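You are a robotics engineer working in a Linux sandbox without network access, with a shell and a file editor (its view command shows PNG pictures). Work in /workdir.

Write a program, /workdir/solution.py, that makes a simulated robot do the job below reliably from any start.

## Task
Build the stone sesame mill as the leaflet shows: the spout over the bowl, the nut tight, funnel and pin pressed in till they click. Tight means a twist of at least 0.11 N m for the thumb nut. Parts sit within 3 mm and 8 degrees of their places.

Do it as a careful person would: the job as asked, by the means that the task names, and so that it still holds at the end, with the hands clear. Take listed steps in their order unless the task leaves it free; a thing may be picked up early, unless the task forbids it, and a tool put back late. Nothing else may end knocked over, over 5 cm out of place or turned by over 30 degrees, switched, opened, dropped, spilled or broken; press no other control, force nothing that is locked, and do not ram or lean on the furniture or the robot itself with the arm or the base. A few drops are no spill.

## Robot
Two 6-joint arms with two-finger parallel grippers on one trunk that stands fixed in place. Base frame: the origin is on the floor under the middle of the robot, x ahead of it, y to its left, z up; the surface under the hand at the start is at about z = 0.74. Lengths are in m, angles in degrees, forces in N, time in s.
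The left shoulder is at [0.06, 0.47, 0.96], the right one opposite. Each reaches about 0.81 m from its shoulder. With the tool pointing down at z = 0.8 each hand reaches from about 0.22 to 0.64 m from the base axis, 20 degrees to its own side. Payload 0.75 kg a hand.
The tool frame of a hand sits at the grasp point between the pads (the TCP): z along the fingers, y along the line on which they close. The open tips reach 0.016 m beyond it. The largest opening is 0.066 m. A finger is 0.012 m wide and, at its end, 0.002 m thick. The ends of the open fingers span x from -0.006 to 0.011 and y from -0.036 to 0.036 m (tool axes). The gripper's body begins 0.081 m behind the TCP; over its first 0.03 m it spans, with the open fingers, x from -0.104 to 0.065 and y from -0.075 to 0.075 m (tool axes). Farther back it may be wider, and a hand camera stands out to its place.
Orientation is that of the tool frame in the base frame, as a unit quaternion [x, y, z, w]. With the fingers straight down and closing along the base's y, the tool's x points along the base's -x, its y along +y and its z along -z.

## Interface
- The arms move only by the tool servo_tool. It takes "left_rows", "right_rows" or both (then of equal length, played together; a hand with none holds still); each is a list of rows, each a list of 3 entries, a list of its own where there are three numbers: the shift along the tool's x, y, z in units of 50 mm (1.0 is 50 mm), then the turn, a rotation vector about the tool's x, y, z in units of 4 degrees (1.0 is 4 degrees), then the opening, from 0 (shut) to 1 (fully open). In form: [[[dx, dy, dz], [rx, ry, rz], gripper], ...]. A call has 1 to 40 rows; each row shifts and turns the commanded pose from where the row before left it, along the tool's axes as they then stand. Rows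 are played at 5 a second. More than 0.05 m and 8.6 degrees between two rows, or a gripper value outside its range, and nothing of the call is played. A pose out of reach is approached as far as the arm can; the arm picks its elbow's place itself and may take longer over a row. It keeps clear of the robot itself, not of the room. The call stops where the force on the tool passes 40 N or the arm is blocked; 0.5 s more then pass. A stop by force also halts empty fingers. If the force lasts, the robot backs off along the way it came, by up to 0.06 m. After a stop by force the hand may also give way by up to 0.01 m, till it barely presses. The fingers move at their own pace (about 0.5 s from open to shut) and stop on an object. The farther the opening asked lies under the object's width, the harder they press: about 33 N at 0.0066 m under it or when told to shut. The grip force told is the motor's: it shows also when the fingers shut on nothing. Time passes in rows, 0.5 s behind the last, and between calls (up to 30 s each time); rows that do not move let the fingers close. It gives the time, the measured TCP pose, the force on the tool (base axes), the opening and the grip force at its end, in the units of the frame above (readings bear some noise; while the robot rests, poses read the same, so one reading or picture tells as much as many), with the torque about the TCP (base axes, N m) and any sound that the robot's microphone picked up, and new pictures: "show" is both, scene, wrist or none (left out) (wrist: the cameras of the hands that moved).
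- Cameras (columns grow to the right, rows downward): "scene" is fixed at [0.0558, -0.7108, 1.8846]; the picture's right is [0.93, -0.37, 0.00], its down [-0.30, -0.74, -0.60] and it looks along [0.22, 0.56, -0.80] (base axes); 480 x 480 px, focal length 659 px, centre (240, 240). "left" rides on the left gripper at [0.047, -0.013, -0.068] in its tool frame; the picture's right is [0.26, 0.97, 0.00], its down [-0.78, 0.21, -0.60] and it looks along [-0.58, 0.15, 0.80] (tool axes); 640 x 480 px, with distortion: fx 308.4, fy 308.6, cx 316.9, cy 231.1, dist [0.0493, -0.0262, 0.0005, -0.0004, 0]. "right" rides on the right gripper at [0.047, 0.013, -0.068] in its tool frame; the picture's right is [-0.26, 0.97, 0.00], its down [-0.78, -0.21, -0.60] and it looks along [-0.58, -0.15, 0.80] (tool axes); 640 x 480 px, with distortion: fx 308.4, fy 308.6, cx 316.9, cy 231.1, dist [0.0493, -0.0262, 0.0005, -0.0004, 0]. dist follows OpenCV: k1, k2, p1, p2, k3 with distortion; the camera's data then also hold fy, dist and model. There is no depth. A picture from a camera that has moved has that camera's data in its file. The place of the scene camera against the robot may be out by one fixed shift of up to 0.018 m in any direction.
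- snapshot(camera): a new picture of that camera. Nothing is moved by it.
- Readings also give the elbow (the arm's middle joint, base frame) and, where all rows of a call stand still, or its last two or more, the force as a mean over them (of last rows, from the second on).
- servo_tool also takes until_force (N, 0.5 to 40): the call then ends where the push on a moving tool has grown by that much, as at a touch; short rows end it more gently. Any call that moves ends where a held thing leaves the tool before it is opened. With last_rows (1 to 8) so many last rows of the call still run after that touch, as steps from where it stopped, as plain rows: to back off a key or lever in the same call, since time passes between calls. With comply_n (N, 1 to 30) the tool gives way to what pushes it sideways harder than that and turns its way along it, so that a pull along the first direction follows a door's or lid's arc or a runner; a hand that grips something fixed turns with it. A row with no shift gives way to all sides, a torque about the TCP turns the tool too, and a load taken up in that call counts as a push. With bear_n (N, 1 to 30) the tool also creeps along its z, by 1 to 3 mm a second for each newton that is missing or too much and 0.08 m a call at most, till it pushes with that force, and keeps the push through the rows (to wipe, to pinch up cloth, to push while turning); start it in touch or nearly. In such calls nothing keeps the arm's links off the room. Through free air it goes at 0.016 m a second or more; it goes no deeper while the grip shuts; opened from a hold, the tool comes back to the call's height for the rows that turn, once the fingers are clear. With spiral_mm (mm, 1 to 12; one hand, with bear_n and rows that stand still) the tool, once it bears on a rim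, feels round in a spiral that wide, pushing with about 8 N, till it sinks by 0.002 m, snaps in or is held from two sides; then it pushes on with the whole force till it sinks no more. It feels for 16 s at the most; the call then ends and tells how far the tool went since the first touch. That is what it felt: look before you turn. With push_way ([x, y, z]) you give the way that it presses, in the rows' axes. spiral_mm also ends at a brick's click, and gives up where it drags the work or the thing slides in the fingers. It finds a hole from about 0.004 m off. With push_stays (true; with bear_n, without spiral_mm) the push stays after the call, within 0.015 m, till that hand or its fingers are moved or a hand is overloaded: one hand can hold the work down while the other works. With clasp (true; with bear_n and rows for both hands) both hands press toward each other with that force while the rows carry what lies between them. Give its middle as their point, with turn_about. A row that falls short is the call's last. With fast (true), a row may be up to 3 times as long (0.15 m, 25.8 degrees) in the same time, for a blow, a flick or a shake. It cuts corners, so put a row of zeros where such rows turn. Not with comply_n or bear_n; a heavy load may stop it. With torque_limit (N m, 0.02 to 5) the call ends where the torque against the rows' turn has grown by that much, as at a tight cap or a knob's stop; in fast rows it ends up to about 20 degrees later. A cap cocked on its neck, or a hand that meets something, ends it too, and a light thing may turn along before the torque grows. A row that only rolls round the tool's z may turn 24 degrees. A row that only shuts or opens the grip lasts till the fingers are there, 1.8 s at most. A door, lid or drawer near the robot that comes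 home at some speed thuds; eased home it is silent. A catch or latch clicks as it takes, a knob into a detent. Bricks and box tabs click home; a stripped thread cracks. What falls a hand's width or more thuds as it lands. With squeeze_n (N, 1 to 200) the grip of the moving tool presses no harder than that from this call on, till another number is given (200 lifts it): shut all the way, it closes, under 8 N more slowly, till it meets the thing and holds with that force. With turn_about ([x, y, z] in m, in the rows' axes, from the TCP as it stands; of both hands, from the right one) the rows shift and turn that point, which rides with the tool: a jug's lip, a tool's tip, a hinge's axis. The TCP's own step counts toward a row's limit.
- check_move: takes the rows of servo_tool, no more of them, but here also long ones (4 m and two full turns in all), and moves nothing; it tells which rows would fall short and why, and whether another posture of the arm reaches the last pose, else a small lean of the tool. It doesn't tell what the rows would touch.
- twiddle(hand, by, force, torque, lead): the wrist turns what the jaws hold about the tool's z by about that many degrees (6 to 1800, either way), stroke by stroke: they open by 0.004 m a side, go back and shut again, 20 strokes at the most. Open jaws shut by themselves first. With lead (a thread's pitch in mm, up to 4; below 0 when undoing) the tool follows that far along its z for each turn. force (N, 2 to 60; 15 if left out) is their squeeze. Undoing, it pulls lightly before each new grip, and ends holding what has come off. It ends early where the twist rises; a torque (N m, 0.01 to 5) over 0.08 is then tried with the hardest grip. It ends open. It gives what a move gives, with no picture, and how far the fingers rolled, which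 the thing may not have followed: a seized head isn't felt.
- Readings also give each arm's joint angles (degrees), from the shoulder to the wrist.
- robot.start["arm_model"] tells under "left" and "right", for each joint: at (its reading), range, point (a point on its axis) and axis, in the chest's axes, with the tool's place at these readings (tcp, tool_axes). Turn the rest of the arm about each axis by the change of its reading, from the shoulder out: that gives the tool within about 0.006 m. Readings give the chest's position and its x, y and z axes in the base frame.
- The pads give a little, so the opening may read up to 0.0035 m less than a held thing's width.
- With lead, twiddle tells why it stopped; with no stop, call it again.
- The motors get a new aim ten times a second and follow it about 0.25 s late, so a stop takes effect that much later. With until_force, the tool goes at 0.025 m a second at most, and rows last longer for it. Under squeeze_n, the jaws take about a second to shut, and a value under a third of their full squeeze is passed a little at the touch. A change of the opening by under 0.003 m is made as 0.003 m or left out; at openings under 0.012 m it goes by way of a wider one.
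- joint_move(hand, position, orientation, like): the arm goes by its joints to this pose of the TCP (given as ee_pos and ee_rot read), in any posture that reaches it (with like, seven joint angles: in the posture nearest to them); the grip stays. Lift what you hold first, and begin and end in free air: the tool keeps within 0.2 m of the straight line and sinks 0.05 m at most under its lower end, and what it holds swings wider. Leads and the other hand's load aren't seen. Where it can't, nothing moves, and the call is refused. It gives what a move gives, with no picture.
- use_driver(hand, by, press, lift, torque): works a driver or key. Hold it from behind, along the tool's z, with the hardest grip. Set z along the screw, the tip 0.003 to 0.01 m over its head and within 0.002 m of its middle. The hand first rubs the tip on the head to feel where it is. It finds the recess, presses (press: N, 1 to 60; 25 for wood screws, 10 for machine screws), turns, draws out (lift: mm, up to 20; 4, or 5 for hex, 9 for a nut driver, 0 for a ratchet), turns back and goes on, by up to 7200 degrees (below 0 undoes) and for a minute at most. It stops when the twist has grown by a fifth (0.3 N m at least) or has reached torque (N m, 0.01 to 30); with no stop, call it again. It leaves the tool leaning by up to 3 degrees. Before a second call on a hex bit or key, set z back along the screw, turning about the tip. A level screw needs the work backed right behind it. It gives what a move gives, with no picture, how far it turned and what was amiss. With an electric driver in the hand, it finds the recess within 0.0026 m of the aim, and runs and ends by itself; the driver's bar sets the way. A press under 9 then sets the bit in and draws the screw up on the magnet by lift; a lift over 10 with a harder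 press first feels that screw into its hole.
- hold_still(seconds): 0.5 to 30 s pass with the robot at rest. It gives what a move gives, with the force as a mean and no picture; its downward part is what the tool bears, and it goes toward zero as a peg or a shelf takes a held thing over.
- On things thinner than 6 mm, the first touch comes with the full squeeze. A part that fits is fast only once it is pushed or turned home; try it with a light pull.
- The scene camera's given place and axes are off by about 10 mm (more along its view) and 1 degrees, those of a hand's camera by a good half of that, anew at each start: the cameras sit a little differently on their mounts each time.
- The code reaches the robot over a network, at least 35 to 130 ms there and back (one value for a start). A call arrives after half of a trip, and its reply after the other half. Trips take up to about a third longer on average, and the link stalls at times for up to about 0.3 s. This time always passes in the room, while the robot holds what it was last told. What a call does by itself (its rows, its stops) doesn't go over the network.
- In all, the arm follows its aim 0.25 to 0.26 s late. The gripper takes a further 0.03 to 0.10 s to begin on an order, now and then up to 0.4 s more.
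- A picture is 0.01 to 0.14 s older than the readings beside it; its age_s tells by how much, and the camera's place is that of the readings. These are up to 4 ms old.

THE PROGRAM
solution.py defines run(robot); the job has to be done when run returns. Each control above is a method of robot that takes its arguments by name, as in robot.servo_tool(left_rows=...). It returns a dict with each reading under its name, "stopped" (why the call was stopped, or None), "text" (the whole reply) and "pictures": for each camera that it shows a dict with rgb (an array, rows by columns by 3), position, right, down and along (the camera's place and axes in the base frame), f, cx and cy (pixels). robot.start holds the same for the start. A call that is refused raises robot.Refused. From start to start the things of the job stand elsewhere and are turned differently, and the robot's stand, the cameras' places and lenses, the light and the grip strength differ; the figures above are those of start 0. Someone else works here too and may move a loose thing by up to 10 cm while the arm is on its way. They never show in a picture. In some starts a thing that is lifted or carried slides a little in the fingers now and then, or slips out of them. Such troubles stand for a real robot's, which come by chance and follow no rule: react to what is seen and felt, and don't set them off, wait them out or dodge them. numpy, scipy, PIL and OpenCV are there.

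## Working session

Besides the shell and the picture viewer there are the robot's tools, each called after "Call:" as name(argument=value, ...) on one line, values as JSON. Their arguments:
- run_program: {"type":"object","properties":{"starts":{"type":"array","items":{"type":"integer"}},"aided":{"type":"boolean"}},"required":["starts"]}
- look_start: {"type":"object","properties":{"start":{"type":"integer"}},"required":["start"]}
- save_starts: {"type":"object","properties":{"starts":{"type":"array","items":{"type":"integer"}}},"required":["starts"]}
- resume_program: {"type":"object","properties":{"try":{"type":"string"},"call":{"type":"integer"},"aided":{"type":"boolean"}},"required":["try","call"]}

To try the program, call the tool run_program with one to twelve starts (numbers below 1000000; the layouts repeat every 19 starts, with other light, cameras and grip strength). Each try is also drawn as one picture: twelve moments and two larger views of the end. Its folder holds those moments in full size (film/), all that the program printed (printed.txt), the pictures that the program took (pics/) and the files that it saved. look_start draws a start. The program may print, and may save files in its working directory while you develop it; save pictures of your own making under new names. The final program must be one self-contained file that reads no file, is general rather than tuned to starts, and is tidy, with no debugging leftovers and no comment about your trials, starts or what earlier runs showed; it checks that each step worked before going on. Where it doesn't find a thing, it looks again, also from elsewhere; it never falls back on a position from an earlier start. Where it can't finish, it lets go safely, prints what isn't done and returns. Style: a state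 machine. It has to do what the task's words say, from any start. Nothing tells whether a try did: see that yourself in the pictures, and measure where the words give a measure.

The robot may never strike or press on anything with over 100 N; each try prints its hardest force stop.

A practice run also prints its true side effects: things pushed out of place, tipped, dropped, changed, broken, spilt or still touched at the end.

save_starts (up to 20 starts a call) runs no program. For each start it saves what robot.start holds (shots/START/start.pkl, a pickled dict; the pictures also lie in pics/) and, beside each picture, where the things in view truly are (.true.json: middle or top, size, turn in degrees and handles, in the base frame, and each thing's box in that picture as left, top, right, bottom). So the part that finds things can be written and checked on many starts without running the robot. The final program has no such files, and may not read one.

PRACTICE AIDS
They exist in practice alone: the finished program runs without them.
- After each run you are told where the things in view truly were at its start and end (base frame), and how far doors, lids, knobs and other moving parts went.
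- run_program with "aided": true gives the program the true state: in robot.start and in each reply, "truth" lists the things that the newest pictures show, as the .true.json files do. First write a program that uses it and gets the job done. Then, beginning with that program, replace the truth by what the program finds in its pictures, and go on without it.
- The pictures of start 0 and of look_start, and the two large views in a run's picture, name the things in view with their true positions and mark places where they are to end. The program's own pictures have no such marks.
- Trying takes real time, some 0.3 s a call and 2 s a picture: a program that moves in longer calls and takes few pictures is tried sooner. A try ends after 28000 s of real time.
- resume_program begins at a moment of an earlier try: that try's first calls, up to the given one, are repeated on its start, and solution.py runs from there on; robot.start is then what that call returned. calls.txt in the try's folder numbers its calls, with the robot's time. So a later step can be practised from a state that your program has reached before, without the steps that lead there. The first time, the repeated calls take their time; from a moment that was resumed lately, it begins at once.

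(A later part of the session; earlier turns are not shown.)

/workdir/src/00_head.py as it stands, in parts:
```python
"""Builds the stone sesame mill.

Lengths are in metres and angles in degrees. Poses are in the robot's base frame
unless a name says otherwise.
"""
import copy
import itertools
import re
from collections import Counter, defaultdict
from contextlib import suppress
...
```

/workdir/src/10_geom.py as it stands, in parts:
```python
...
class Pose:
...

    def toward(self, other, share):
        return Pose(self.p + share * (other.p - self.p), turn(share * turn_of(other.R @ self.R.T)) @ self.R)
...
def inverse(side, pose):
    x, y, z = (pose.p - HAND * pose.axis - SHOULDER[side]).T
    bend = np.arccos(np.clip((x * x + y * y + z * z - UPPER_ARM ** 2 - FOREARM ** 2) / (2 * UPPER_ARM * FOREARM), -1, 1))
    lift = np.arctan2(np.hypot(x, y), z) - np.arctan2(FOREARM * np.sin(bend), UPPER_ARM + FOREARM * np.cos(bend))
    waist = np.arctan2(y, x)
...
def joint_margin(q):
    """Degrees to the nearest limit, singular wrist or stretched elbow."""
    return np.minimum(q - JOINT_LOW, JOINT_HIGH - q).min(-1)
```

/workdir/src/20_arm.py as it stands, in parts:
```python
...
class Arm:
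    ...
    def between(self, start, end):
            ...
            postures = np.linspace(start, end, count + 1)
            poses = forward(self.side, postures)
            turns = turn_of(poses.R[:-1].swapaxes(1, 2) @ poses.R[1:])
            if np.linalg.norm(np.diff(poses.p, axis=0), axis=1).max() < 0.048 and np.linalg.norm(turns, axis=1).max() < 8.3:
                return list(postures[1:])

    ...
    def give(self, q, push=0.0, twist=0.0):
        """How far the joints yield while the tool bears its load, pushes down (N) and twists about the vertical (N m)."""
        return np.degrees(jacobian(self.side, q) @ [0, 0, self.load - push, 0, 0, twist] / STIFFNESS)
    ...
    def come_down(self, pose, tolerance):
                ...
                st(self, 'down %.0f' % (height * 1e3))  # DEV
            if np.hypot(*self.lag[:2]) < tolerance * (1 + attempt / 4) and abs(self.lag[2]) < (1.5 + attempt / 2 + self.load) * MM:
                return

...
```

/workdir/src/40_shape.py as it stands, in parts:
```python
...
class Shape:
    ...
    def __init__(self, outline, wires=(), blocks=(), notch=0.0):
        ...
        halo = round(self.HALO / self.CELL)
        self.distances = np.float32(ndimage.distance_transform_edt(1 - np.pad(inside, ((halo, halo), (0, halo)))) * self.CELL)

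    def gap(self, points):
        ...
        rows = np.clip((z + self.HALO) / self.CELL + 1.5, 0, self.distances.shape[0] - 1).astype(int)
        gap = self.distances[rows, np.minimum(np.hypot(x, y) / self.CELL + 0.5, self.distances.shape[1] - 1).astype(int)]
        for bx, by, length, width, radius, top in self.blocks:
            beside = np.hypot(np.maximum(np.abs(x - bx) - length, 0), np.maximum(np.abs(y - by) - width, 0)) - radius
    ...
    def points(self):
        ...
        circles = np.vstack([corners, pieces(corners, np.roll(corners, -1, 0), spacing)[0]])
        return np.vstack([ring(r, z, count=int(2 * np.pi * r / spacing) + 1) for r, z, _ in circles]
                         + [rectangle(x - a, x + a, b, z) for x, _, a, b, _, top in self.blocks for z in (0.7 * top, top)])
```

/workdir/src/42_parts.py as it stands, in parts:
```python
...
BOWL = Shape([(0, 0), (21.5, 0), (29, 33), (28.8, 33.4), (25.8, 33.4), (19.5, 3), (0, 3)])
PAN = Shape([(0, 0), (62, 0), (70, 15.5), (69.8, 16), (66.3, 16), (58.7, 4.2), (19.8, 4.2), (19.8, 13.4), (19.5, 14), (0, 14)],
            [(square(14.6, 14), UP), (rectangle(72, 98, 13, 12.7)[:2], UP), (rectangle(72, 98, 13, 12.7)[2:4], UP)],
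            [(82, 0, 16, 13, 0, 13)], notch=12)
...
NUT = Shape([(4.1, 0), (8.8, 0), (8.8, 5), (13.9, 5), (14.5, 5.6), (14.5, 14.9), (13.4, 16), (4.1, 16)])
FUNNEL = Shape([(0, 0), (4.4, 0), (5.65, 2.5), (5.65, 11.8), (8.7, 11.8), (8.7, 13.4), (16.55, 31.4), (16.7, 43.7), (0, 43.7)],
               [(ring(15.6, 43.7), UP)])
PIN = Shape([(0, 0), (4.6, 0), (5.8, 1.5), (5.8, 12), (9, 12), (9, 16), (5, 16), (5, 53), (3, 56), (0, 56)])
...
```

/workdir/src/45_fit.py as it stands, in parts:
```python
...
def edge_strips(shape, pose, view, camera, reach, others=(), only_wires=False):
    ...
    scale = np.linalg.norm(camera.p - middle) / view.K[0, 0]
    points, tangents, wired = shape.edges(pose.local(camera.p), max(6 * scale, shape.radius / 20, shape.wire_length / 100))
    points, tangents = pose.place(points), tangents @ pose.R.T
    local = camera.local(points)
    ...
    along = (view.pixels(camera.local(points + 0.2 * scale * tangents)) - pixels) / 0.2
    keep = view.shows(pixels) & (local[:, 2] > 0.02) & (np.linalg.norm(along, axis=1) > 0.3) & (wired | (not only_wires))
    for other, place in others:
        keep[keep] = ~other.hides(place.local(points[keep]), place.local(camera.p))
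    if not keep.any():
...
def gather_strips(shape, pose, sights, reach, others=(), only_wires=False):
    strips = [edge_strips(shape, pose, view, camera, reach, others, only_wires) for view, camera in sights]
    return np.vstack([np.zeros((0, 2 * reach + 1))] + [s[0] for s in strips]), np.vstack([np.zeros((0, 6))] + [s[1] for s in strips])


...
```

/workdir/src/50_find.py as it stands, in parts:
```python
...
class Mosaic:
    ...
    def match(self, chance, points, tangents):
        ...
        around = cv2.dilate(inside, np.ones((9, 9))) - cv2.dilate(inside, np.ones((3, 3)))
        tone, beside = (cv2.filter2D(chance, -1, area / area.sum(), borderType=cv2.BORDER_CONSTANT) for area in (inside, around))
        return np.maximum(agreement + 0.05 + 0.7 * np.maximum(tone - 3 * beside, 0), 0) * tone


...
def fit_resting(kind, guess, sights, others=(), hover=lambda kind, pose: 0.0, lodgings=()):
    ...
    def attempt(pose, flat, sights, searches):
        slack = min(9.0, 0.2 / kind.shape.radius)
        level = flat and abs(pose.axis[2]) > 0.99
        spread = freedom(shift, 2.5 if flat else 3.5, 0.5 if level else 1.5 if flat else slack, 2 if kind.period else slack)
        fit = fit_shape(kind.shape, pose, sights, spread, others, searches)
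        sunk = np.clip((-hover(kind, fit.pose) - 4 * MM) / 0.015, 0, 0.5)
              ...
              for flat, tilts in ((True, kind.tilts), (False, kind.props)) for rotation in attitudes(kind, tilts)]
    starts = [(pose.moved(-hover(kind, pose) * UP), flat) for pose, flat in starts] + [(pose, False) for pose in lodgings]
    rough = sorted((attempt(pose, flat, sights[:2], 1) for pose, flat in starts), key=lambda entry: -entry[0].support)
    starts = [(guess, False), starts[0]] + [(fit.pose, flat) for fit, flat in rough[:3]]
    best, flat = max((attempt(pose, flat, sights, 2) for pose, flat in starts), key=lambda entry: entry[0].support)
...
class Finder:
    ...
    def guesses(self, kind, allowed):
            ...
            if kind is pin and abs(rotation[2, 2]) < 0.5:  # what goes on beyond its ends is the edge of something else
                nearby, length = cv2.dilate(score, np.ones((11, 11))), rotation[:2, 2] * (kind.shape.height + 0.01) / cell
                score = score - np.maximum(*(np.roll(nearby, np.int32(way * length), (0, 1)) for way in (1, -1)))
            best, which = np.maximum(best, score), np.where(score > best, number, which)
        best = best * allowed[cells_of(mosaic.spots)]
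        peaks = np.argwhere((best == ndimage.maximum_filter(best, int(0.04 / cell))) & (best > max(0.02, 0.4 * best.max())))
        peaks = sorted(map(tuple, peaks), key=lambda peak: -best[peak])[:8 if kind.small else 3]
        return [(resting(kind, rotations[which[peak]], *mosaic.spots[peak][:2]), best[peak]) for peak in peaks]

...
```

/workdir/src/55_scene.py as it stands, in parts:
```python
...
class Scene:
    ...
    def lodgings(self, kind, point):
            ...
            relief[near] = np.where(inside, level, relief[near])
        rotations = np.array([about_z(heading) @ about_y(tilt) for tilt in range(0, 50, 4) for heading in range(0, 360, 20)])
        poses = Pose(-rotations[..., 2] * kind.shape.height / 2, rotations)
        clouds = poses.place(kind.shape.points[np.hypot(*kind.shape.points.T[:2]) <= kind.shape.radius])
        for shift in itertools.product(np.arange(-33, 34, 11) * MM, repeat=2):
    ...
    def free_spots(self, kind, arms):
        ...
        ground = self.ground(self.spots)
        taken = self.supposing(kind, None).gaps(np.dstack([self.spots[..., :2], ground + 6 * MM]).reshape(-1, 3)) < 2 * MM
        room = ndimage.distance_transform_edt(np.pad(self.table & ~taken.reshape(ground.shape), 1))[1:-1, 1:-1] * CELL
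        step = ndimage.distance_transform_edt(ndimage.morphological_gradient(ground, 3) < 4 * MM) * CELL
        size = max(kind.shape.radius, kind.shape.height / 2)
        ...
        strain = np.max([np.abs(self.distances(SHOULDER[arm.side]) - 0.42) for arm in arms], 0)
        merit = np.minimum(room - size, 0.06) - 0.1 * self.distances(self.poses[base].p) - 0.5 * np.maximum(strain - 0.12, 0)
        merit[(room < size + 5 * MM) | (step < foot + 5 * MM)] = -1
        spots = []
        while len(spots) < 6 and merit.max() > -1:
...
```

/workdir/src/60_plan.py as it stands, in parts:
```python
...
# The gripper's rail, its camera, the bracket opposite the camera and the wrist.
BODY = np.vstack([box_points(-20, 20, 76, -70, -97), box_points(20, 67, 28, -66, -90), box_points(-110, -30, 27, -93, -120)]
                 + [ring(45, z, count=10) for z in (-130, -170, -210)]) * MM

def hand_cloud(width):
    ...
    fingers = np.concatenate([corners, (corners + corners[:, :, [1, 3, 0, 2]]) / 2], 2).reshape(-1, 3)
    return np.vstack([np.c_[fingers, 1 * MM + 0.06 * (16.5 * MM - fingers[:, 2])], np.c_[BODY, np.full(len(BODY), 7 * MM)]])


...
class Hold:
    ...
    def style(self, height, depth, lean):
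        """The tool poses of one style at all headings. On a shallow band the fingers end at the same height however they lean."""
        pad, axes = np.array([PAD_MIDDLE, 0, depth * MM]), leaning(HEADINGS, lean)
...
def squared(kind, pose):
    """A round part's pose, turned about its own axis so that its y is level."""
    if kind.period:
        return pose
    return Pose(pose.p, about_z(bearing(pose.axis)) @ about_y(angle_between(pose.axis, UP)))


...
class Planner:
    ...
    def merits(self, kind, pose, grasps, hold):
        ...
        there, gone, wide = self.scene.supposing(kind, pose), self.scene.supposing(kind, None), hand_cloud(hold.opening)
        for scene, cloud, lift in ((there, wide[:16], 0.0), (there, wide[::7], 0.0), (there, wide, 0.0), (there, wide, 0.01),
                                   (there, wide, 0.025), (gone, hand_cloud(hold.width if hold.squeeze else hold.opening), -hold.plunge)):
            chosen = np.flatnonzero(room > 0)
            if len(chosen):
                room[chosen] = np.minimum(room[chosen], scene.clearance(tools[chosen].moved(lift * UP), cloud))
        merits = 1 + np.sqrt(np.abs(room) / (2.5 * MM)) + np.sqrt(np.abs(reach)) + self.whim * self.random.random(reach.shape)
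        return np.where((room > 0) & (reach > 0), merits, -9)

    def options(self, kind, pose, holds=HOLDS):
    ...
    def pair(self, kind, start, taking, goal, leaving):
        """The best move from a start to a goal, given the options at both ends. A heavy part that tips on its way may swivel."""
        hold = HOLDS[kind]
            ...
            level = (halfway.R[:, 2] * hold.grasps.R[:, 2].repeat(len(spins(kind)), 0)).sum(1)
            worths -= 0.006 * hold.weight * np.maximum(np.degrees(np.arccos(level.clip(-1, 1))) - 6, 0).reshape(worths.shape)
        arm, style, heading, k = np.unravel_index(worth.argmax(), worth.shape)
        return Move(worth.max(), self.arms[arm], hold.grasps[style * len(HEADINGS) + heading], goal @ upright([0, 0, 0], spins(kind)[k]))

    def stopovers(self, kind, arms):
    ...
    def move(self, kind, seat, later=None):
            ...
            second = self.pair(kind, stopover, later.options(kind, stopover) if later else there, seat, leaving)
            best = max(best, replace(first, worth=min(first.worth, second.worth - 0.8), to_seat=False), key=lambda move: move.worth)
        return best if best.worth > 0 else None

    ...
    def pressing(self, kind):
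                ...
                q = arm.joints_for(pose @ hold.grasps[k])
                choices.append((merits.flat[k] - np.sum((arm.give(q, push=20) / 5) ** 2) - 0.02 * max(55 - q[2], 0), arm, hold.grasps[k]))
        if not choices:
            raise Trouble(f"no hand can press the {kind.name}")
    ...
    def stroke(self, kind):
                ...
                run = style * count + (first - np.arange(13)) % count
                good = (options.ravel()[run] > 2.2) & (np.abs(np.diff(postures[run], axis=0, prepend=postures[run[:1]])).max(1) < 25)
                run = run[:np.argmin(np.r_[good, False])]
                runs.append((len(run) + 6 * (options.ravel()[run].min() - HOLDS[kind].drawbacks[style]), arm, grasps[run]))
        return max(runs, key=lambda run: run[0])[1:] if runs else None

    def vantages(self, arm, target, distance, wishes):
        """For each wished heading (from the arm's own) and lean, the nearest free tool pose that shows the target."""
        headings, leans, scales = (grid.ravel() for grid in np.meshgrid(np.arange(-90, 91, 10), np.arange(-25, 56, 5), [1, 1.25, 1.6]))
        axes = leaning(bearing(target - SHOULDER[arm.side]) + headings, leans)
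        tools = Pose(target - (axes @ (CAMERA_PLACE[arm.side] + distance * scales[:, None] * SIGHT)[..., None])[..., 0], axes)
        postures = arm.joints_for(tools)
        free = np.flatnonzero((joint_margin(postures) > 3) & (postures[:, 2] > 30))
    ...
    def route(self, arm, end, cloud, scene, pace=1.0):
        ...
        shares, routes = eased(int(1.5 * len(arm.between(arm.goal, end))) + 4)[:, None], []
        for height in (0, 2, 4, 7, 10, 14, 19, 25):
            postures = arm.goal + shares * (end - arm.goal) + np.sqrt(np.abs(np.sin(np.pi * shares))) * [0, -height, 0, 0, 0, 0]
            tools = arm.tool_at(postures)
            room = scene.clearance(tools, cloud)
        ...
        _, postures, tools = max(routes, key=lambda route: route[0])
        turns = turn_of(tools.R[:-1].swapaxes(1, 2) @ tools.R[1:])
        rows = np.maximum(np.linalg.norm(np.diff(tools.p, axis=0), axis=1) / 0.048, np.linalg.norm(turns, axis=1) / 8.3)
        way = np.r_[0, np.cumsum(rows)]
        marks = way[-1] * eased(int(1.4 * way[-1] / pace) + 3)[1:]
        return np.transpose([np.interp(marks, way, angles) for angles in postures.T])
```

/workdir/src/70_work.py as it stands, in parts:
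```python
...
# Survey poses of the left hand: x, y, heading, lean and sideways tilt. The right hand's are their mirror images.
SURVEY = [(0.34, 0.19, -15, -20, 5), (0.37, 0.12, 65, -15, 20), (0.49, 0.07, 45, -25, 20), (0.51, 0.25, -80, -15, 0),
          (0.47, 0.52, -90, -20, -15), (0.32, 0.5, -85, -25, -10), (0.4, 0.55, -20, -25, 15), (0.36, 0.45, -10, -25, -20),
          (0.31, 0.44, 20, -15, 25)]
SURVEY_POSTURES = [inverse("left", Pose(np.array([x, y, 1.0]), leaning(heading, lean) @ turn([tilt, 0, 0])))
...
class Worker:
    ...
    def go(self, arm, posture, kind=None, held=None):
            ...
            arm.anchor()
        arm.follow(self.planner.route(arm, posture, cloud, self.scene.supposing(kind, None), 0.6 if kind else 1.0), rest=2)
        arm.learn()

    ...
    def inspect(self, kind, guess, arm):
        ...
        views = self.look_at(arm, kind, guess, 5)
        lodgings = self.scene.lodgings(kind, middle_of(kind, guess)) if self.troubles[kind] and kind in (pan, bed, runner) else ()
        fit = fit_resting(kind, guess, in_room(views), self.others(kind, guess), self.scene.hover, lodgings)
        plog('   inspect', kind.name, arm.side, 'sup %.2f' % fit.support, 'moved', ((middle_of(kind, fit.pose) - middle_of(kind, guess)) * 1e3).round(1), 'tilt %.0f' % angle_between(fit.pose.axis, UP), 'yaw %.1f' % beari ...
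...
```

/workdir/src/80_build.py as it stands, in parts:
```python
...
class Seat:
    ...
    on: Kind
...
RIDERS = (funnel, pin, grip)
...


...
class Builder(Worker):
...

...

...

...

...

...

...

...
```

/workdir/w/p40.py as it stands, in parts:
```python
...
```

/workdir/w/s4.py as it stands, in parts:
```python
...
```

```bash
cd /workdir; cat > w/tidy1.py <<'EOF'
exec(open('w/ed.py').read())
sub('src/00_head.py','''"""Builds the stone sesame mill.

Lengths are in metres and angles in degrees. Poses are in the robot's base frame
unless a name says otherwise.
"""''','''"""Builds the stone sesame mill.

The hand cameras first survey the table; the same pictures calibrate the arms. Each part is then found by fitting its
shape to edges, carried to its seat in the leaflet's order, felt into place and looked at once more. The nut is turned
till it bears the twist asked for, and funnel and pin are pressed till they click. `Builder`, at the end of the file,
is the state machine that leads all this.

Lengths are in metres and angles in degrees. Poses are in the robot's base frame unless a name says otherwise.
"""''')
sub('src/10_geom.py','''    bend = np.arccos(np.clip((x * x + y * y + z * z - UPPER_ARM ** 2 - FOREARM ** 2) / (2 * UPPER_ARM * FOREARM), -1, 1))
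''','''    stretch = (x * x + y * y + z * z - UPPER_ARM ** 2 - FOREARM ** 2) / (2 * UPPER_ARM * FOREARM)
    bend = np.arccos(np.clip(stretch, -1, 1))
''')
sub('src/10_geom.py','''    return np.minimum(q - JOINT_LOW, JOINT_HIGH - q).min(-1)
''','''    return np.minimum(q - JOINT_LOW, JOINT_HIGH - q).min(-1)


def row_shares(poses):
    """For each step along a stack of tool poses, the share that it takes of the longest row allowed."""
    shifts, turns = np.diff(poses.p, axis=0), turn_of(poses.R[:-1].swapaxes(1, 2) @ poses.R[1:])
    return np.maximum(np.linalg.norm(shifts, axis=1) / 0.048, np.linalg.norm(turns, axis=1) / 8.3)


''')
sub('src/20_arm.py','''            poses = forward(self.side, postures)
            turns = turn_of(poses.R[:-1].swapaxes(1, 2) @ poses.R[1:])
            if np.linalg.norm(np.diff(poses.p, axis=0), axis=1).max() < 0.048 and np.linalg.norm(turns, axis=1).max() < 8.3:
''','''            if row_shares(forward(self.side, postures)).max() < 1:
''')
sub('src/20_arm.py','How far the joints yield while the tool bears its load, pushes down (N) and twists about the vertical (N m).','How far the joints yield as the tool bears its load, pushes down (N) and twists about the vertical (N m).')
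sub('src/20_arm.py','''            if np.hypot(*self.lag[:2]) < tolerance * (1 + attempt / 4) and abs(self.lag[2]) < (1.5 + attempt / 2 + self.load) * MM:
''','''            aside, under = np.hypot(*self.lag[:2]), abs(self.lag[2])
            if aside < tolerance * (1 + attempt / 4) and under < (1.5 + attempt / 2 + self.load) * MM:
''')
sub('src/40_shape.py','''        self.distances = np.float32(ndimage.distance_transform_edt(1 - np.pad(inside, ((halo, halo), (0, halo)))) * self.CELL)
''','''        outside = 1 - np.pad(inside, ((halo, halo), (0, halo)))
        self.distances = np.float32(ndimage.distance_transform_edt(outside) * self.CELL)
''')
sub('src/40_shape.py','''        gap = self.distances[rows, np.minimum(np.hypot(x, y) / self.CELL + 0.5, self.distances.shape[1] - 1).astype(int)]
''','''        columns = np.minimum(np.hypot(x, y) / self.CELL + 0.5, self.distances.shape[1] - 1).astype(int)
        gap = self.distances[rows, columns]
''')
sub('src/40_shape.py','''        return np.vstack([ring(r, z, count=int(2 * np.pi * r / spacing) + 1) for r, z, _ in circles]
                         + [rectangle(x - a, x + a, b, z) for x, _, a, b, _, top in self.blocks for z in (0.7 * top, top)])
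''','''        corbels = [rectangle(x - a, x + a, b, z) for x, _, a, b, _, top in self.blocks for z in (0.7 * top, top)]
        return np.vstack([ring(r, z, count=int(2 * np.pi * r / spacing) + 1) for r, z, _ in circles] + corbels)
'''.replace('corbels','frames'))
sub('src/42_parts.py','''(19.8, 4.2), (19.8, 13.4), (19.5, 14), (0, 14)],''','''(19.8, 4.2), (19.8, 13.4),
             (19.5, 14), (0, 14)],''')
sub('src/42_parts.py','''(16.55, 31.4), (16.7, 43.7), (0, 43.7)],
               [(ring(15.6, 43.7), UP)])''','''(16.55, 31.4), (16.7, 43.7),
                (0, 43.7)], [(ring(15.6, 43.7), UP)])''')
sub('src/45_fit.py','''    points, tangents, wired = shape.edges(pose.local(camera.p), max(6 * scale, shape.radius / 20, shape.wire_length / 100))
''','''    spacing = max(6 * scale, shape.radius / 20, shape.wire_length / 100)
    points, tangents, wired = shape.edges(pose.local(camera.p), spacing)
''')
sub('src/45_fit.py','''    keep = view.shows(pixels) & (local[:, 2] > 0.02) & (np.linalg.norm(along, axis=1) > 0.3) & (wired | (not only_wires))
''','''    keep = view.shows(pixels) & (local[:, 2] > 0.02) & (np.linalg.norm(along, axis=1) > 0.3)
    keep &= wired | (not only_wires)
''')
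sub('src/45_fit.py','''    return np.vstack([np.zeros((0, 2 * reach + 1))] + [s[0] for s in strips]), np.vstack([np.zeros((0, 6))] + [s[1] for s in strips])
''','''    contrasts, slopes = zip((np.zeros((0, 2 * reach + 1)), np.zeros((0, 6))), *strips)
    return np.vstack(contrasts), np.vstack(slopes)
''')
sub('src/50_find.py','''        tone, beside = (cv2.filter2D(chance, -1, area / area.sum(), borderType=cv2.BORDER_CONSTANT) for area in (inside, around))
''','''        tone, beside = (cv2.filter2D(chance, -1, area / area.sum(), borderType=cv2.BORDER_CONSTANT)
                        for area in (inside, around))
''')
sub('src/50_find.py','''        level = flat and abs(pose.axis[2]) > 0.99
        spread = freedom(shift, 2.5 if flat else 3.5, 0.5 if level else 1.5 if flat else slack, 2 if kind.period else slack)
''','''        tilt = slack if not flat else 0.5 if abs(pose.axis[2]) > 0.99 else 1.5
        spread = freedom(shift, 2.5 if flat else 3.5, tilt, 2 if kind.period else slack)
''')
sub('src/50_find.py','''    starts = [(pose.moved(-hover(kind, pose) * UP), flat) for pose, flat in starts] + [(pose, False) for pose in lodgings]
''','''    starts = [(pose.moved(-hover(kind, pose) * UP), flat) for pose, flat in starts]
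    starts += [(pose, False) for pose in lodgings]
''')
sub('src/50_find.py','''                nearby, length = cv2.dilate(score, np.ones((11, 11))), rotation[:2, 2] * (kind.shape.height + 0.01) / cell
''','''                nearby = cv2.dilate(score, np.ones((11, 11)))
                length = rotation[:2, 2] * (kind.shape.height + 0.01) / cell
''')
sub('src/50_find.py','''        peaks = np.argwhere((best == ndimage.maximum_filter(best, int(0.04 / cell))) & (best > max(0.02, 0.4 * best.max())))
        peaks = sorted(map(tuple, peaks), key=lambda peak: -best[peak])[:8 if kind.small else 3]
''','''        peaks = (best == ndimage.maximum_filter(best, int(0.04 / cell))) & (best > max(0.02, 0.4 * best.max()))
        peaks = sorted(map(tuple, np.argwhere(peaks)), key=lambda peak: -best[peak])[:8 if kind.small else 3]
''')
sub('src/55_scene.py','''        rotations = np.array([about_z(heading) @ about_y(tilt) for tilt in range(0, 50, 4) for heading in range(0, 360, 20)])
''','''        rotations = np.array([about_z(heading) @ about_y(tilt)
                              for tilt in range(0, 50, 4) for heading in range(0, 360, 20)])
''')
sub('src/55_scene.py','''        taken = self.supposing(kind, None).gaps(np.dstack([self.spots[..., :2], ground + 6 * MM]).reshape(-1, 3)) < 2 * MM
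        room = ndimage.distance_transform_edt(np.pad(self.table & ~taken.reshape(ground.shape), 1))[1:-1, 1:-1] * CELL
''','''        over = np.dstack([self.spots[..., :2], ground + 6 * MM]).reshape(-1, 3)
        taken = self.supposing(kind, None).gaps(over).reshape(ground.shape) < 2 * MM
        room = ndimage.distance_transform_edt(np.pad(self.table & ~taken, 1))[1:-1, 1:-1] * CELL
''')
sub('src/55_scene.py','''        merit = np.minimum(room - size, 0.06) - 0.1 * self.distances(self.poses[base].p) - 0.5 * np.maximum(strain - 0.12, 0)
''','''        merit = np.minimum(room - size, 0.06) - 0.1 * self.distances(self.poses[base].p)
        merit -= 0.5 * np.maximum(strain - 0.12, 0)
''')
P='src/60_plan.py'
sub(P,'''BODY = np.vstack([box_points(-20, 20, 76, -70, -97), box_points(20, 67, 28, -66, -90), box_points(-110, -30, 27, -93, -120)]
                 + [ring(45, z, count=10) for z in (-130, -170, -210)]) * MM''','''BODY = np.vstack([box_points(-20, 20, 76, -70, -97), box_points(20, 67, 28, -66, -90),
                  box_points(-110, -30, 27, -93, -120)] + [ring(45, z, count=10) for z in (-130, -170, -210)]) * MM''')
sub(P,'''    return np.vstack([np.c_[fingers, 1 * MM + 0.06 * (16.5 * MM - fingers[:, 2])], np.c_[BODY, np.full(len(BODY), 7 * MM)]])
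''','''    margins = np.r_[1 * MM + 0.06 * (16.5 * MM - fingers[:, 2]), np.full(len(BODY), 7 * MM)]
    return np.c_[np.vstack([fingers, BODY]), margins]
''')
sub(P,'The tool poses of one style at all headings. On a shallow band the fingers end at the same height however they lean.','The tool poses of one style at all headings. On a shallow band the fingers end at one height at any lean.')
sub(P,'''        for scene, cloud, lift in ((there, wide[:16], 0.0), (there, wide[::7], 0.0), (there, wide, 0.0), (there, wide, 0.01),
                                   (there, wide, 0.025), (gone, hand_cloud(hold.width if hold.squeeze else hold.opening), -hold.plunge)):
''','''        shut = hand_cloud(hold.width) if hold.squeeze else wide
        for scene, cloud, lift in ((there, wide[:16], 0.0), (there, wide[::7], 0.0), (there, wide, 0.0),
                                   (there, wide, 0.01), (there, wide, 0.025), (gone, shut, -hold.plunge)):
''')
sub(P,'''        merits = 1 + np.sqrt(np.abs(room) / (2.5 * MM)) + np.sqrt(np.abs(reach)) + self.whim * self.random.random(reach.shape)
        return np.where((room > 0) & (reach > 0), merits, -9)
''','''        merits = 1 + np.sqrt(np.abs(room) / (2.5 * MM)) + np.sqrt(np.abs(reach))
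        return np.where((room > 0) & (reach > 0), merits + self.whim * self.random.random(reach.shape), -9)
''')
sub(P,'The best move from a start to a goal, given the options at both ends. A heavy part that tips on its way may swivel.','The best move from a start to a goal, given the options at both ends. Heavy parts are best kept level.')
sub(P,'''            worths -= 0.006 * hold.weight * np.maximum(np.degrees(np.arccos(level.clip(-1, 1))) - 6, 0).reshape(worths.shape)
''','''            tilts = np.degrees(np.arccos(level.clip(-1, 1))).reshape(worths.shape)
            worths -= 0.006 * hold.weight * np.maximum(tilts - 6, 0)
''')
sub(P,'''        return Move(worth.max(), self.arms[arm], hold.grasps[style * len(HEADINGS) + heading], goal @ upright([0, 0, 0], spins(kind)[k]))
''','''        grasp = hold.grasps[style * len(HEADINGS) + heading]
        return Move(worth.max(), self.arms[arm], grasp, goal.spun(spins(kind)[k]))
''')
sub(P,'''            best = max(best, replace(first, worth=min(first.worth, second.worth - 0.8), to_seat=False), key=lambda move: move.worth)
''','''            first = replace(first, worth=min(first.worth, second.worth - 0.8), to_seat=False)
            best = max(best, first, key=lambda move: move.worth)
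''')
sub(P,'''                choices.append((merits.flat[k] - np.sum((arm.give(q, push=20) / 5) ** 2) - 0.02 * max(55 - q[2], 0), arm, hold.grasps[k]))
''','''                softness = np.sum((arm.give(q, push=20) / 5) ** 2) + 0.02 * max(55 - q[2], 0)
                choices.append((merits.flat[k] - softness, arm, hold.grasps[k]))
''')
sub(P,'''                good = (options.ravel()[run] > 2.2) & (np.abs(np.diff(postures[run], axis=0, prepend=postures[run[:1]])).max(1) < 25)
                run = run[:np.argmin(np.r_[good, False])]
                runs.append((len(run) + 6 * (options.ravel()[run].min() - HOLDS[kind].drawbacks[style]), arm, grasps[run]))
''','''                leaps = np.r_[0, np.abs(np.diff(postures[run], axis=0)).max(1)]
                run = run[:np.argmin(np.r_[(options.ravel()[run] > 2.2) & (leaps < 25), False])]
                merit = options.ravel()[run].min() - HOLDS[kind].drawbacks[style]
                runs.append((len(run) + 6 * merit, arm, grasps[run]))
''')
sub(P,'''        headings, leans, scales = (grid.ravel() for grid in np.meshgrid(np.arange(-90, 91, 10), np.arange(-25, 56, 5), [1, 1.25, 1.6]))
''','''        grids = np.meshgrid(np.arange(-90, 91, 10), np.arange(-25, 56, 5), [1, 1.25, 1.6])
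        headings, leans, scales = (grid.ravel() for grid in grids)
''')
sub(P,'''        tools = Pose(target - (axes @ (CAMERA_PLACE[arm.side] + distance * scales[:, None] * SIGHT)[..., None])[..., 0], axes)
''','''        focus = CAMERA_PLACE[arm.side] + distance * scales[:, None] * SIGHT
        tools = Pose(target - (axes @ focus[..., None])[..., 0], axes)
''')
sub(P,'''        for height in (0, 2, 4, 7, 10, 14, 19, 25):
            postures = arm.goal + shares * (end - arm.goal) + np.sqrt(np.abs(np.sin(np.pi * shares))) * [0, -height, 0, 0, 0, 0]
''','''        arch = np.sqrt(np.abs(np.sin(np.pi * shares))) * [0, -1, 0, 0, 0, 0]
        for height in (0, 2, 4, 7, 10, 14, 19, 25):
            postures = arm.goal + shares * (end - arm.goal) + height * arch
''')
sub(P,'''        turns = turn_of(tools.R[:-1].swapaxes(1, 2) @ tools.R[1:])
        rows = np.maximum(np.linalg.norm(np.diff(tools.p, axis=0), axis=1) / 0.048, np.linalg.norm(turns, axis=1) / 8.3)
        way = np.r_[0, np.cumsum(rows)]
''','''        way = np.r_[0, np.cumsum(row_shares(tools))]
''')
W='src/70_work.py'
sub(W,'''SURVEY = [(0.34, 0.19, -15, -20, 5), (0.37, 0.12, 65, -15, 20), (0.49, 0.07, 45, -25, 20), (0.51, 0.25, -80, -15, 0),
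          (0.47, 0.52, -90, -20, -15), (0.32, 0.5, -85, -25, -10), (0.4, 0.55, -20, -25, 15), (0.36, 0.45, -10, -25, -20),
          (0.31, 0.44, 20, -15, 25)]''','''SURVEY = [(0.34, 0.19, -15, -20, 5), (0.37, 0.12, 65, -15, 20), (0.49, 0.07, 45, -25, 20),
          (0.51, 0.25, -80, -15, 0), (0.47, 0.52, -90, -20, -15), (0.32, 0.5, -85, -25, -10),
          (0.4, 0.55, -20, -25, 15), (0.36, 0.45, -10, -25, -20), (0.31, 0.44, 20, -15, 25)]''')
sub(W,'''        arm.follow(self.planner.route(arm, posture, cloud, self.scene.supposing(kind, None), 0.6 if kind else 1.0), rest=2)
''','''        scene, pace = self.scene.supposing(kind, None), 0.6 if kind else 1.0
        arm.follow(self.planner.route(arm, posture, cloud, scene, pace), rest=2)
''')
sub(W,'''        lodgings = self.scene.lodgings(kind, middle_of(kind, guess)) if self.troubles[kind] and kind in (pan, bed, runner) else ()
''','''        may_be_lodged = self.troubles[kind] and kind in (pan, bed, runner)
        lodgings = self.scene.lodgings(kind, middle_of(kind, guess)) if may_be_lodged else ()
''')
B='src/80_build.py'
sub(B,'''    it slides on, and its opening catches within `play`; from `ready` above it, it needs no more carrying (all in mm)."""''','''    it slides on, and its opening catches within `play`; from `ready` above it, it can be let go (all in mm)."""''')
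sub(B,'''SEATS = {bowl: Seat(base, 110, 22, 5, 1.8), pan: Seat(base, 0, 66, 106, 3.5), bed: Seat(base, 0, 80, 92, 3.5),
         runner: Seat(base, 0, 104, 68, 3.2), collar: Seat(runner, 0, 42, 26, 3.0), nut: Seat(runner, 0, 55.3, 13.4, 1.8, 10),
         funnel: Seat(runner, -36, 16.3, 12, 1.8, 8.5), pin: Seat(runner, 36, 16.1, 13.5, 1.8, 10.5), grip: Seat(pin, 0, 16, 40, 2.2)}
''','''SEATS = {
    bowl: Seat(base, 110, 22, 5, 1.8),
    pan: Seat(base, 0, 66, 106, 3.5),
    bed: Seat(base, 0, 80, 92, 3.5),
    runner: Seat(base, 0, 104, 68, 3.2),
    collar: Seat(runner, 0, 42, 26, 3.0),
    nut: Seat(runner, 0, 55.3, 13.4, 1.8, 10),
    funnel: Seat(runner, -36, 16.3, 12, 1.8, 8.5),
    pin: Seat(runner, 36, 16.1, 13.5, 1.8, 10.5),
    grip: Seat(pin, 0, 16, 40, 2.2),
}
''')
sub(B,'''THREAD_PITCH, TIGHT = 1.25 * MM, 0.11
PUSHES = (4, 8, 11, 14, 17, 20, 23, 26)
PATIENCE, SPOUT_TRUST, CEILING, LIFTING_REACH = 7, 1.0, 1.01, 0.61
''','''THREAD_PITCH = 1.25 * MM
TIGHT = 0.11  # N m
PUSHES = (4, 8, 11, 14, 17, 20, 23, 26)  # N
PATIENCE = 7  # troubles with one part before it is given up
SPOUT_TRUST = 1.0  # how much the place where the spout should be is favoured
CEILING = 1.01  # a hand that backs off rises no higher
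LIFTING_REACH = 0.61  # how far from its shoulder an arm lifts a stone
''')
sub(B,'''        now, later = (planner.options(kind, self.scene.poses[kind]).max() for planner in (self.planner, self.foresight(kind)))
''','''        pose = self.scene.poses[kind]
        now, later = (planner.options(kind, pose).max() for planner in (self.planner, self.foresight(kind)))
''')
sub(B,'''        spindle = poses[0].place([0, 0, 0.11])
        return [view for arm in self.arms[::-1] for view in self.look(arm, spindle, 0.19, [(-35, 15), (0, 32), (35, 15)])]
''','''        spindle, wishes = poses[0].place([0, 0, 0.11]), [(-35, 15), (0, 32), (35, 15)]
        return [view for arm in self.arms[::-1] for view in self.look(arm, spindle, 0.19, wishes)]
''')
sub(B,"Makes sure that the idle hand's camera still shows the base in its place, though the other arm may hide much of it.","Makes sure that the idle hand's camera shows the base in its place; the other arm may hide much of it.")
sub(B,"Measures how the part lies in the fingers, unless they hide it, and tells whether it has turned much in them.","Measures how the part lies in the fingers, unless they hide it; tells whether it has turned much in them.")
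sub(B,'''        if self.kind in (bed, runner) and np.linalg.norm(way) > LIFTING_REACH and self.scene.hover(self.kind, pose) < 5 * MM:
''','''        too_far = self.kind in (bed, runner) and np.linalg.norm(way) > LIFTING_REACH
        if too_far and self.scene.hover(self.kind, pose) < 5 * MM:
''')
sub(B,'''        phases = np.linspace(0, 2 * np.pi, 25)
        sways = [upright(about_z(np.degrees(3 * phase)) @ [1.5 * MM * np.sin(phase / 2), 0, height], 4 * np.sin(2 * phase))
                 for phase in phases]
        self.move.arm.follow([self.move.arm.joints_for(self.move.goal @ sway @ self.move.held.inverse()) for sway in sways])
''','''        move, postures = self.move, []
        for phase in np.linspace(0, 2 * np.pi, 25):
            shift = about_z(np.degrees(3 * phase)) @ [1.5 * MM * np.sin(phase / 2), 0, height]
            part = move.goal @ upright(shift, 4 * np.sin(2 * phase))
            postures.append(move.arm.joints_for(part @ move.held.inverse()))
        move.arm.follow(postures)
''')
sub(B,"Pushes down from a tool pose harder and harder, till there is a click or the tool has sunk or strayed too far.","Pushes down from a tool pose harder and harder, till it clicks or the tool has sunk or strayed too far.")
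sub(B,'''            gone = arm.pose.p - tool.p
            if self.clicked() or -gone[2] > depth or np.hypot(*gone[:2]) > stray or arm.reply[arm.side + "_force"][2] > 31:
''','''            gone, force = arm.pose.p - tool.p, arm.reply[arm.side + "_force"][2]
            if self.clicked() or -gone[2] > depth or np.hypot(*gone[:2]) > stray or force > 31:
''')
sub(B,'''        starts = [seat.moved(height * UP).turned(lean, seat.p + (height + 2 * MM) * UP) for height in heights for lean in leans]
        fit = max((fit_shape(kind.shape, start, in_room(views), freedom(1.5, 3, 3 if kind is pin else 2, 2), self.others(kind, seat))
                   for start in starts), key=lambda fit: fit.support)
''','''        starts = [seat.turned(lean, seat.p + 2 * MM * UP).moved(height * UP) for height in heights for lean in leans]
        spread, others = freedom(1.5, 3, 3 if kind is pin else 2, 2), self.others(kind, seat)
        fit = max((fit_shape(kind.shape, start, in_room(views), spread, others) for start in starts),
                  key=lambda fit: fit.support)
''')
sub(B,'''        return oriented(kind, fit.pose, in_room(views), self.others(kind, seat), SPOUT_TRUST) if kind.period else squared(kind, fit.pose)
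''','''        if kind.period:
            return oriented(kind, fit.pose, in_room(views), self.others(kind, seat), SPOUT_TRUST)
        return squared(kind, fit.pose)
''')
sub(B,'''        """Changes the move so that it ends where the part was taken or on free ground, but not where it has just failed.
''','''        """Changes the move to end where the part was taken or on free ground, but not where it has just failed.
''')
sub(B,'''        places = [origin] * int(self.scene.hover(kind, origin) < 5 * MM) + list(self.planner.stopovers(kind, [self.arm]))
''','''        places = [origin] if self.scene.hover(kind, origin) < 5 * MM else []
        places += self.planner.stopovers(kind, [self.arm])
''')
sub(B,'''        views = self.look_at(move.arm, *((kind, move.goal) if kind is bowl else (carrier, self.scene.poses[carrier])), 18)
        fit = self.refit(carrier, views, freedom(2, 1, 1.5 if carrier is pin else 0.2, 4 if carrier is runner else 1), 2)
''','''        target = (kind, move.goal) if kind is bowl else (carrier, self.scene.poses[carrier])
        spread = freedom(2, 1, 1.5 if carrier is pin else 0.2, 4 if carrier is runner else 1)
        fit = self.refit(carrier, self.look_at(move.arm, *target, 18), spread, 2)
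''')
sub(B,'''        if not convincing(fit, 0.7 * self.doubt(kind)) or np.linalg.norm(fit.pose.p - pose.p) > 4 * MM:
            raise Trouble(f"the {kind.name} isn't where it was")
        views = [view] + [seen for seen in self.close_ups if seen.arm is arm and np.linalg.norm(fit.pose.p - pose.p) < 2 * MM]
''','''        shift = np.linalg.norm(fit.pose.p - pose.p)
        if not convincing(fit, 0.7 * self.doubt(kind)) or shift > 4 * MM:
            raise Trouble(f"the {kind.name} isn't where it was")
        views = [view] + [seen for seen in self.close_ups if seen.arm is arm and shift < 2 * MM]
''')
sub(B,'''        arc = [self.scene.poses[runner] @ upright([0, 0, 0], -part) for part in np.linspace(0, angle, int(abs(angle) / 5) + 2)]
''','''        arc = [self.scene.poses[runner].spun(-part) for part in np.linspace(0, angle, int(abs(angle) / 5) + 2)]
''')
sub(B,'''        The twist is what the hand reads beyond its friction at the same point of a free stroke; the first is made with
        open fingers. They slip on the nut before the mill turns along, so their squeeze is raised only as far as needed.
''','''        The twist is what the hand reads beyond its friction at the same point of a free stroke; the first is made
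        with open fingers. Their squeeze is raised only as far as needed, so that they slip before the mill turns along.
''')
sub(B,"Looks whether the part sits in its place. The runner's turn is told by its marks, later by the parts that ride on it.","Looks whether the part sits in its place. The runner's turn is told by its marks, later by its riders.")
sub(B,'''        fit = max((self.refit(kind, views, spread, 2, guess) for guess in [poses[kind]] + guesses), key=lambda fit: fit.support)
''','''        fit = max((self.refit(kind, views, spread, 2, guess) for guess in [poses[kind]] + guesses),
                  key=lambda fit: fit.support)
''')
# a named helper for turning a pose about its own axis
sub('src/10_geom.py','''    def toward(self, other, share):''','''    def spun(self, angle):
        """The pose turned about its own z."""
        return Pose(self.p, self.R @ about_z(angle))

    def toward(self, other, share):''')
import re,glob
for f in glob.glob('src/*.py'):
    s=open(f).read()
    for l in s.split('\n'):
        if 'upright([0, 0, 0],' in l: print(f,l.strip())
EOF
python w/tidy1.py
```

```text
src/50_find.py ends = [pose @ upright([0, 0, 0], angle) for angle in range(0, 360, 4)]
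src/50_find.py return max((pose, pose @ upright([0, 0, 0], 180)), key=lambda end: fleck_depth(end, sights))
src/50_find.py fits = [fit_shape(kind.shape, guess @ upright([0, 0, 0], yaw), in_room(self.views), freedom(4, 2, 0.2, 2))
src/45_fit.py contrast, _ = gather_strips(shape, pose @ upright([0, 0, 0], angle), sights, 6, others, only_wires=True)
src/45_fit.py return pose @ upright([0, 0, 0], max(np.arange(-period / 2, period / 2, 3.0), key=merit))
src/80_build.py self.shift_mill(runner, poses[runner] @ upright([0, 0, 0], angle))
src/80_build.py poses[kind] = seat @ upright([0, 0, 0], bearing(seat.R.T @ seen.R[:, 0]))
```

```bash
cd /workdir; cat > w/tidy2.py <<'EOF'
exec(open('w/ed.py').read())
sub('src/50_find.py','pose @ upright([0, 0, 0], angle)','pose.spun(angle)')
sub('src/50_find.py','pose @ upright([0, 0, 0], 180)','pose.spun(180)')
sub('src/50_find.py','guess @ upright([0, 0, 0], yaw)','guess.spun(yaw)')
sub('src/45_fit.py','pose @ upright([0, 0, 0], angle)','pose.spun(angle)')
sub('src/45_fit.py','pose @ upright([0, 0, 0], max(np.arange(-period / 2, period / 2, 3.0), key=merit))','pose.spun(max(np.arange(-period / 2, period / 2, 3.0), key=merit))')
B='src/80_build.py'
sub(B,'poses[runner] @ upright([0, 0, 0], angle)','poses[runner].spun(angle)')
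sub(B,'seat @ upright([0, 0, 0], bearing(seat.R.T @ seen.R[:, 0]))','seat.spun(bearing(seat.R.T @ seen.R[:, 0]))')
sub(B,'''        self.clicks_before, self.tight, self.complaint = 0, False, ""
''','''        self.clicks_before, self.tight_at, self.detours = 0, None, Counter()
''')
sub(B,'''    def run(self, state=State.SURVEY):
''','''    def run(self, state=State.SURVEY):
        """Pictures that show too little can make a reckoning fail outright; that is a trouble like any other."""
''')
sub(B,'''            except (Trouble, self.robot.Refused) as trouble:
                plog('TROUBLE', trouble)  # DEV
                self.troubles[self.kind] += 1
                self.complaint = str(trouble)
''','''            except (Trouble, self.robot.Refused, ValueError, LookupError, cv2.error) as trouble:
                plog('TROUBLE', trouble if isinstance(trouble, Trouble) else 'BUG ' + __import__('traceback').format_exc())  # DEV
                print(f"Trouble in step {state.name} ({self.kind.name if self.kind else 'table'}): {trouble}")
                self.troubles[self.kind] += 1
''')
sub(B,'if self.kind is nut and not self.tight:','if self.kind is nut and not self.tight_at:')
sub(B,'''            self.tight = stalls[-2] > (1.6 if squeeze < 28 else 1.15) * TIGHT
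            if self.tight:
                self.let_go()
''','''            if stalls[-2] > (1.6 if squeeze < 28 else 1.15) * TIGHT:
                self.tight_at = stalls[-2]
                self.let_go()
''')
sub(B,'''        self.let_go(self.planner.rise(kind, move.goal))
        return self.securing() if move.to_seat else State.CHOOSE
''','''        self.let_go(self.planner.rise(kind, move.goal))
        if move.to_seat:
            return self.securing()
        self.detours[kind] += 1
        if self.detours[kind] > PATIENCE:
            raise Trouble(f"the {kind.name} gets no nearer to its place")
        return State.CHOOSE
''')
sub(B,'''        if missing:
            print(f"Not done: {', '.join(missing)}. The last trouble: {self.complaint}.")
''','''        if missing:
            print(f"Not done: {', '.join(missing)}.")
        else:
            print(f"The mill is built. The thumb nut bore {self.tight_at:.2f} N m; funnel and pin clicked.")
''')
sub('w/dev.py',"    return W,State[name]\n","    if not hasattr(W,'detours'): W.detours=Counter(); W.tight_at=0.2 if W.tight else None\n    return W,State[name]\n")
open('w/final.py','w').write('''import glob,re
text=''
for f in sorted(glob.glob('/workdir/src/*.py')):
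    text+=''.join(l for l in open(f) if '# DEV' not in l).rstrip('\\n')+'\\n\\n\\n'
text=text.replace('def run(self, state=State.SURVEY):','def run(self):').replace('        while state is not None:\\n','        state = State.SURVEY\\n        while state is not None:\\n')
text+='def run(robot):\\n    Builder(robot).run()\\n'
open('/workdir/solution.py','w').write(text)
''')
EOF
python w/tidy2.py; python w/final.py; python - <<'EOF'
import ast,re,builtins,symtable
s=open('/workdir/solution.py').read(); t=ast.parse(s)
print(len(s.split('\n')),'lines; long:',[(i+1,len(l)) for i,l in enumerate(s.split('\n')) if len(l)>120])
print('triple blank',re.findall(r'\n\n\n\n',s).__len__(), 'trailing ws',[i for i,l in enumerate(s.split('\n')) if l!=l.rstrip()])
words=re.findall(r'[A-Za-z_]\w*',s)
from collections import Counter
C=Counter(words)
defs=set()
for n in ast.walk(t):
    if isinstance(n,(ast.FunctionDef,ast.ClassDef)): defs.add(n.name)
    if isinstance(n,ast.Name) and isinstance(n.ctx,ast.Store): defs.add(n.id)
    if isinstance(n,ast.Attribute) and isinstance(n.ctx,ast.Store): defs.add(n.attr)
    if isinstance(n,ast.alias): defs.add(n.asname or n.name)
print('once only',[d for d in defs if C[d]<2])
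G={}; exec(compile(s,'s','exec'),G)
def walk(tab):
    for sy in tab.get_symbols():
        if sy.is_global() and sy.get_name() not in G and not hasattr(builtins,sy.get_name()): print('undefined',sy.get_name(),tab.get_name())
    for c in tab.get_children(): walk(c)
walk(symtable.symtable(s,'s','exec'))
for fn in ast.walk(t):
    if isinstance(fn,ast.FunctionDef):
        st={n.id for n in ast.walk(fn) if isinstance(n,ast.Name) and isinstance(n.ctx,ast.Store)}|{a.arg for a in fn.args.args}
        ld={n.id for n in ast.walk(fn) if isinstance(n,ast.Name) and isinstance(n.ctx,ast.Load)}
        u=st-ld-{'_','self'}
        if u: print('unused in',fn.name,u)
EOF
grep -n -i -E 'truth|plog|open\(|pickle|start[0-9]' solution.py
```

```text
2310 lines; long: []
triple blank 0 trailing ws []
once only ['plan', 'recover', 'steer', 'locate', 'enter', '__matmul__', 'release', 'verify', 'find_mill', 'tighten', 'align', 'carry', 'pick', '__getitem__', 'finish', 'choose']
undefined x top
undefined y top
undefined inner top
undefined outer top
undefined z top
undefined heading top
undefined lean top
undefined tilt top
```

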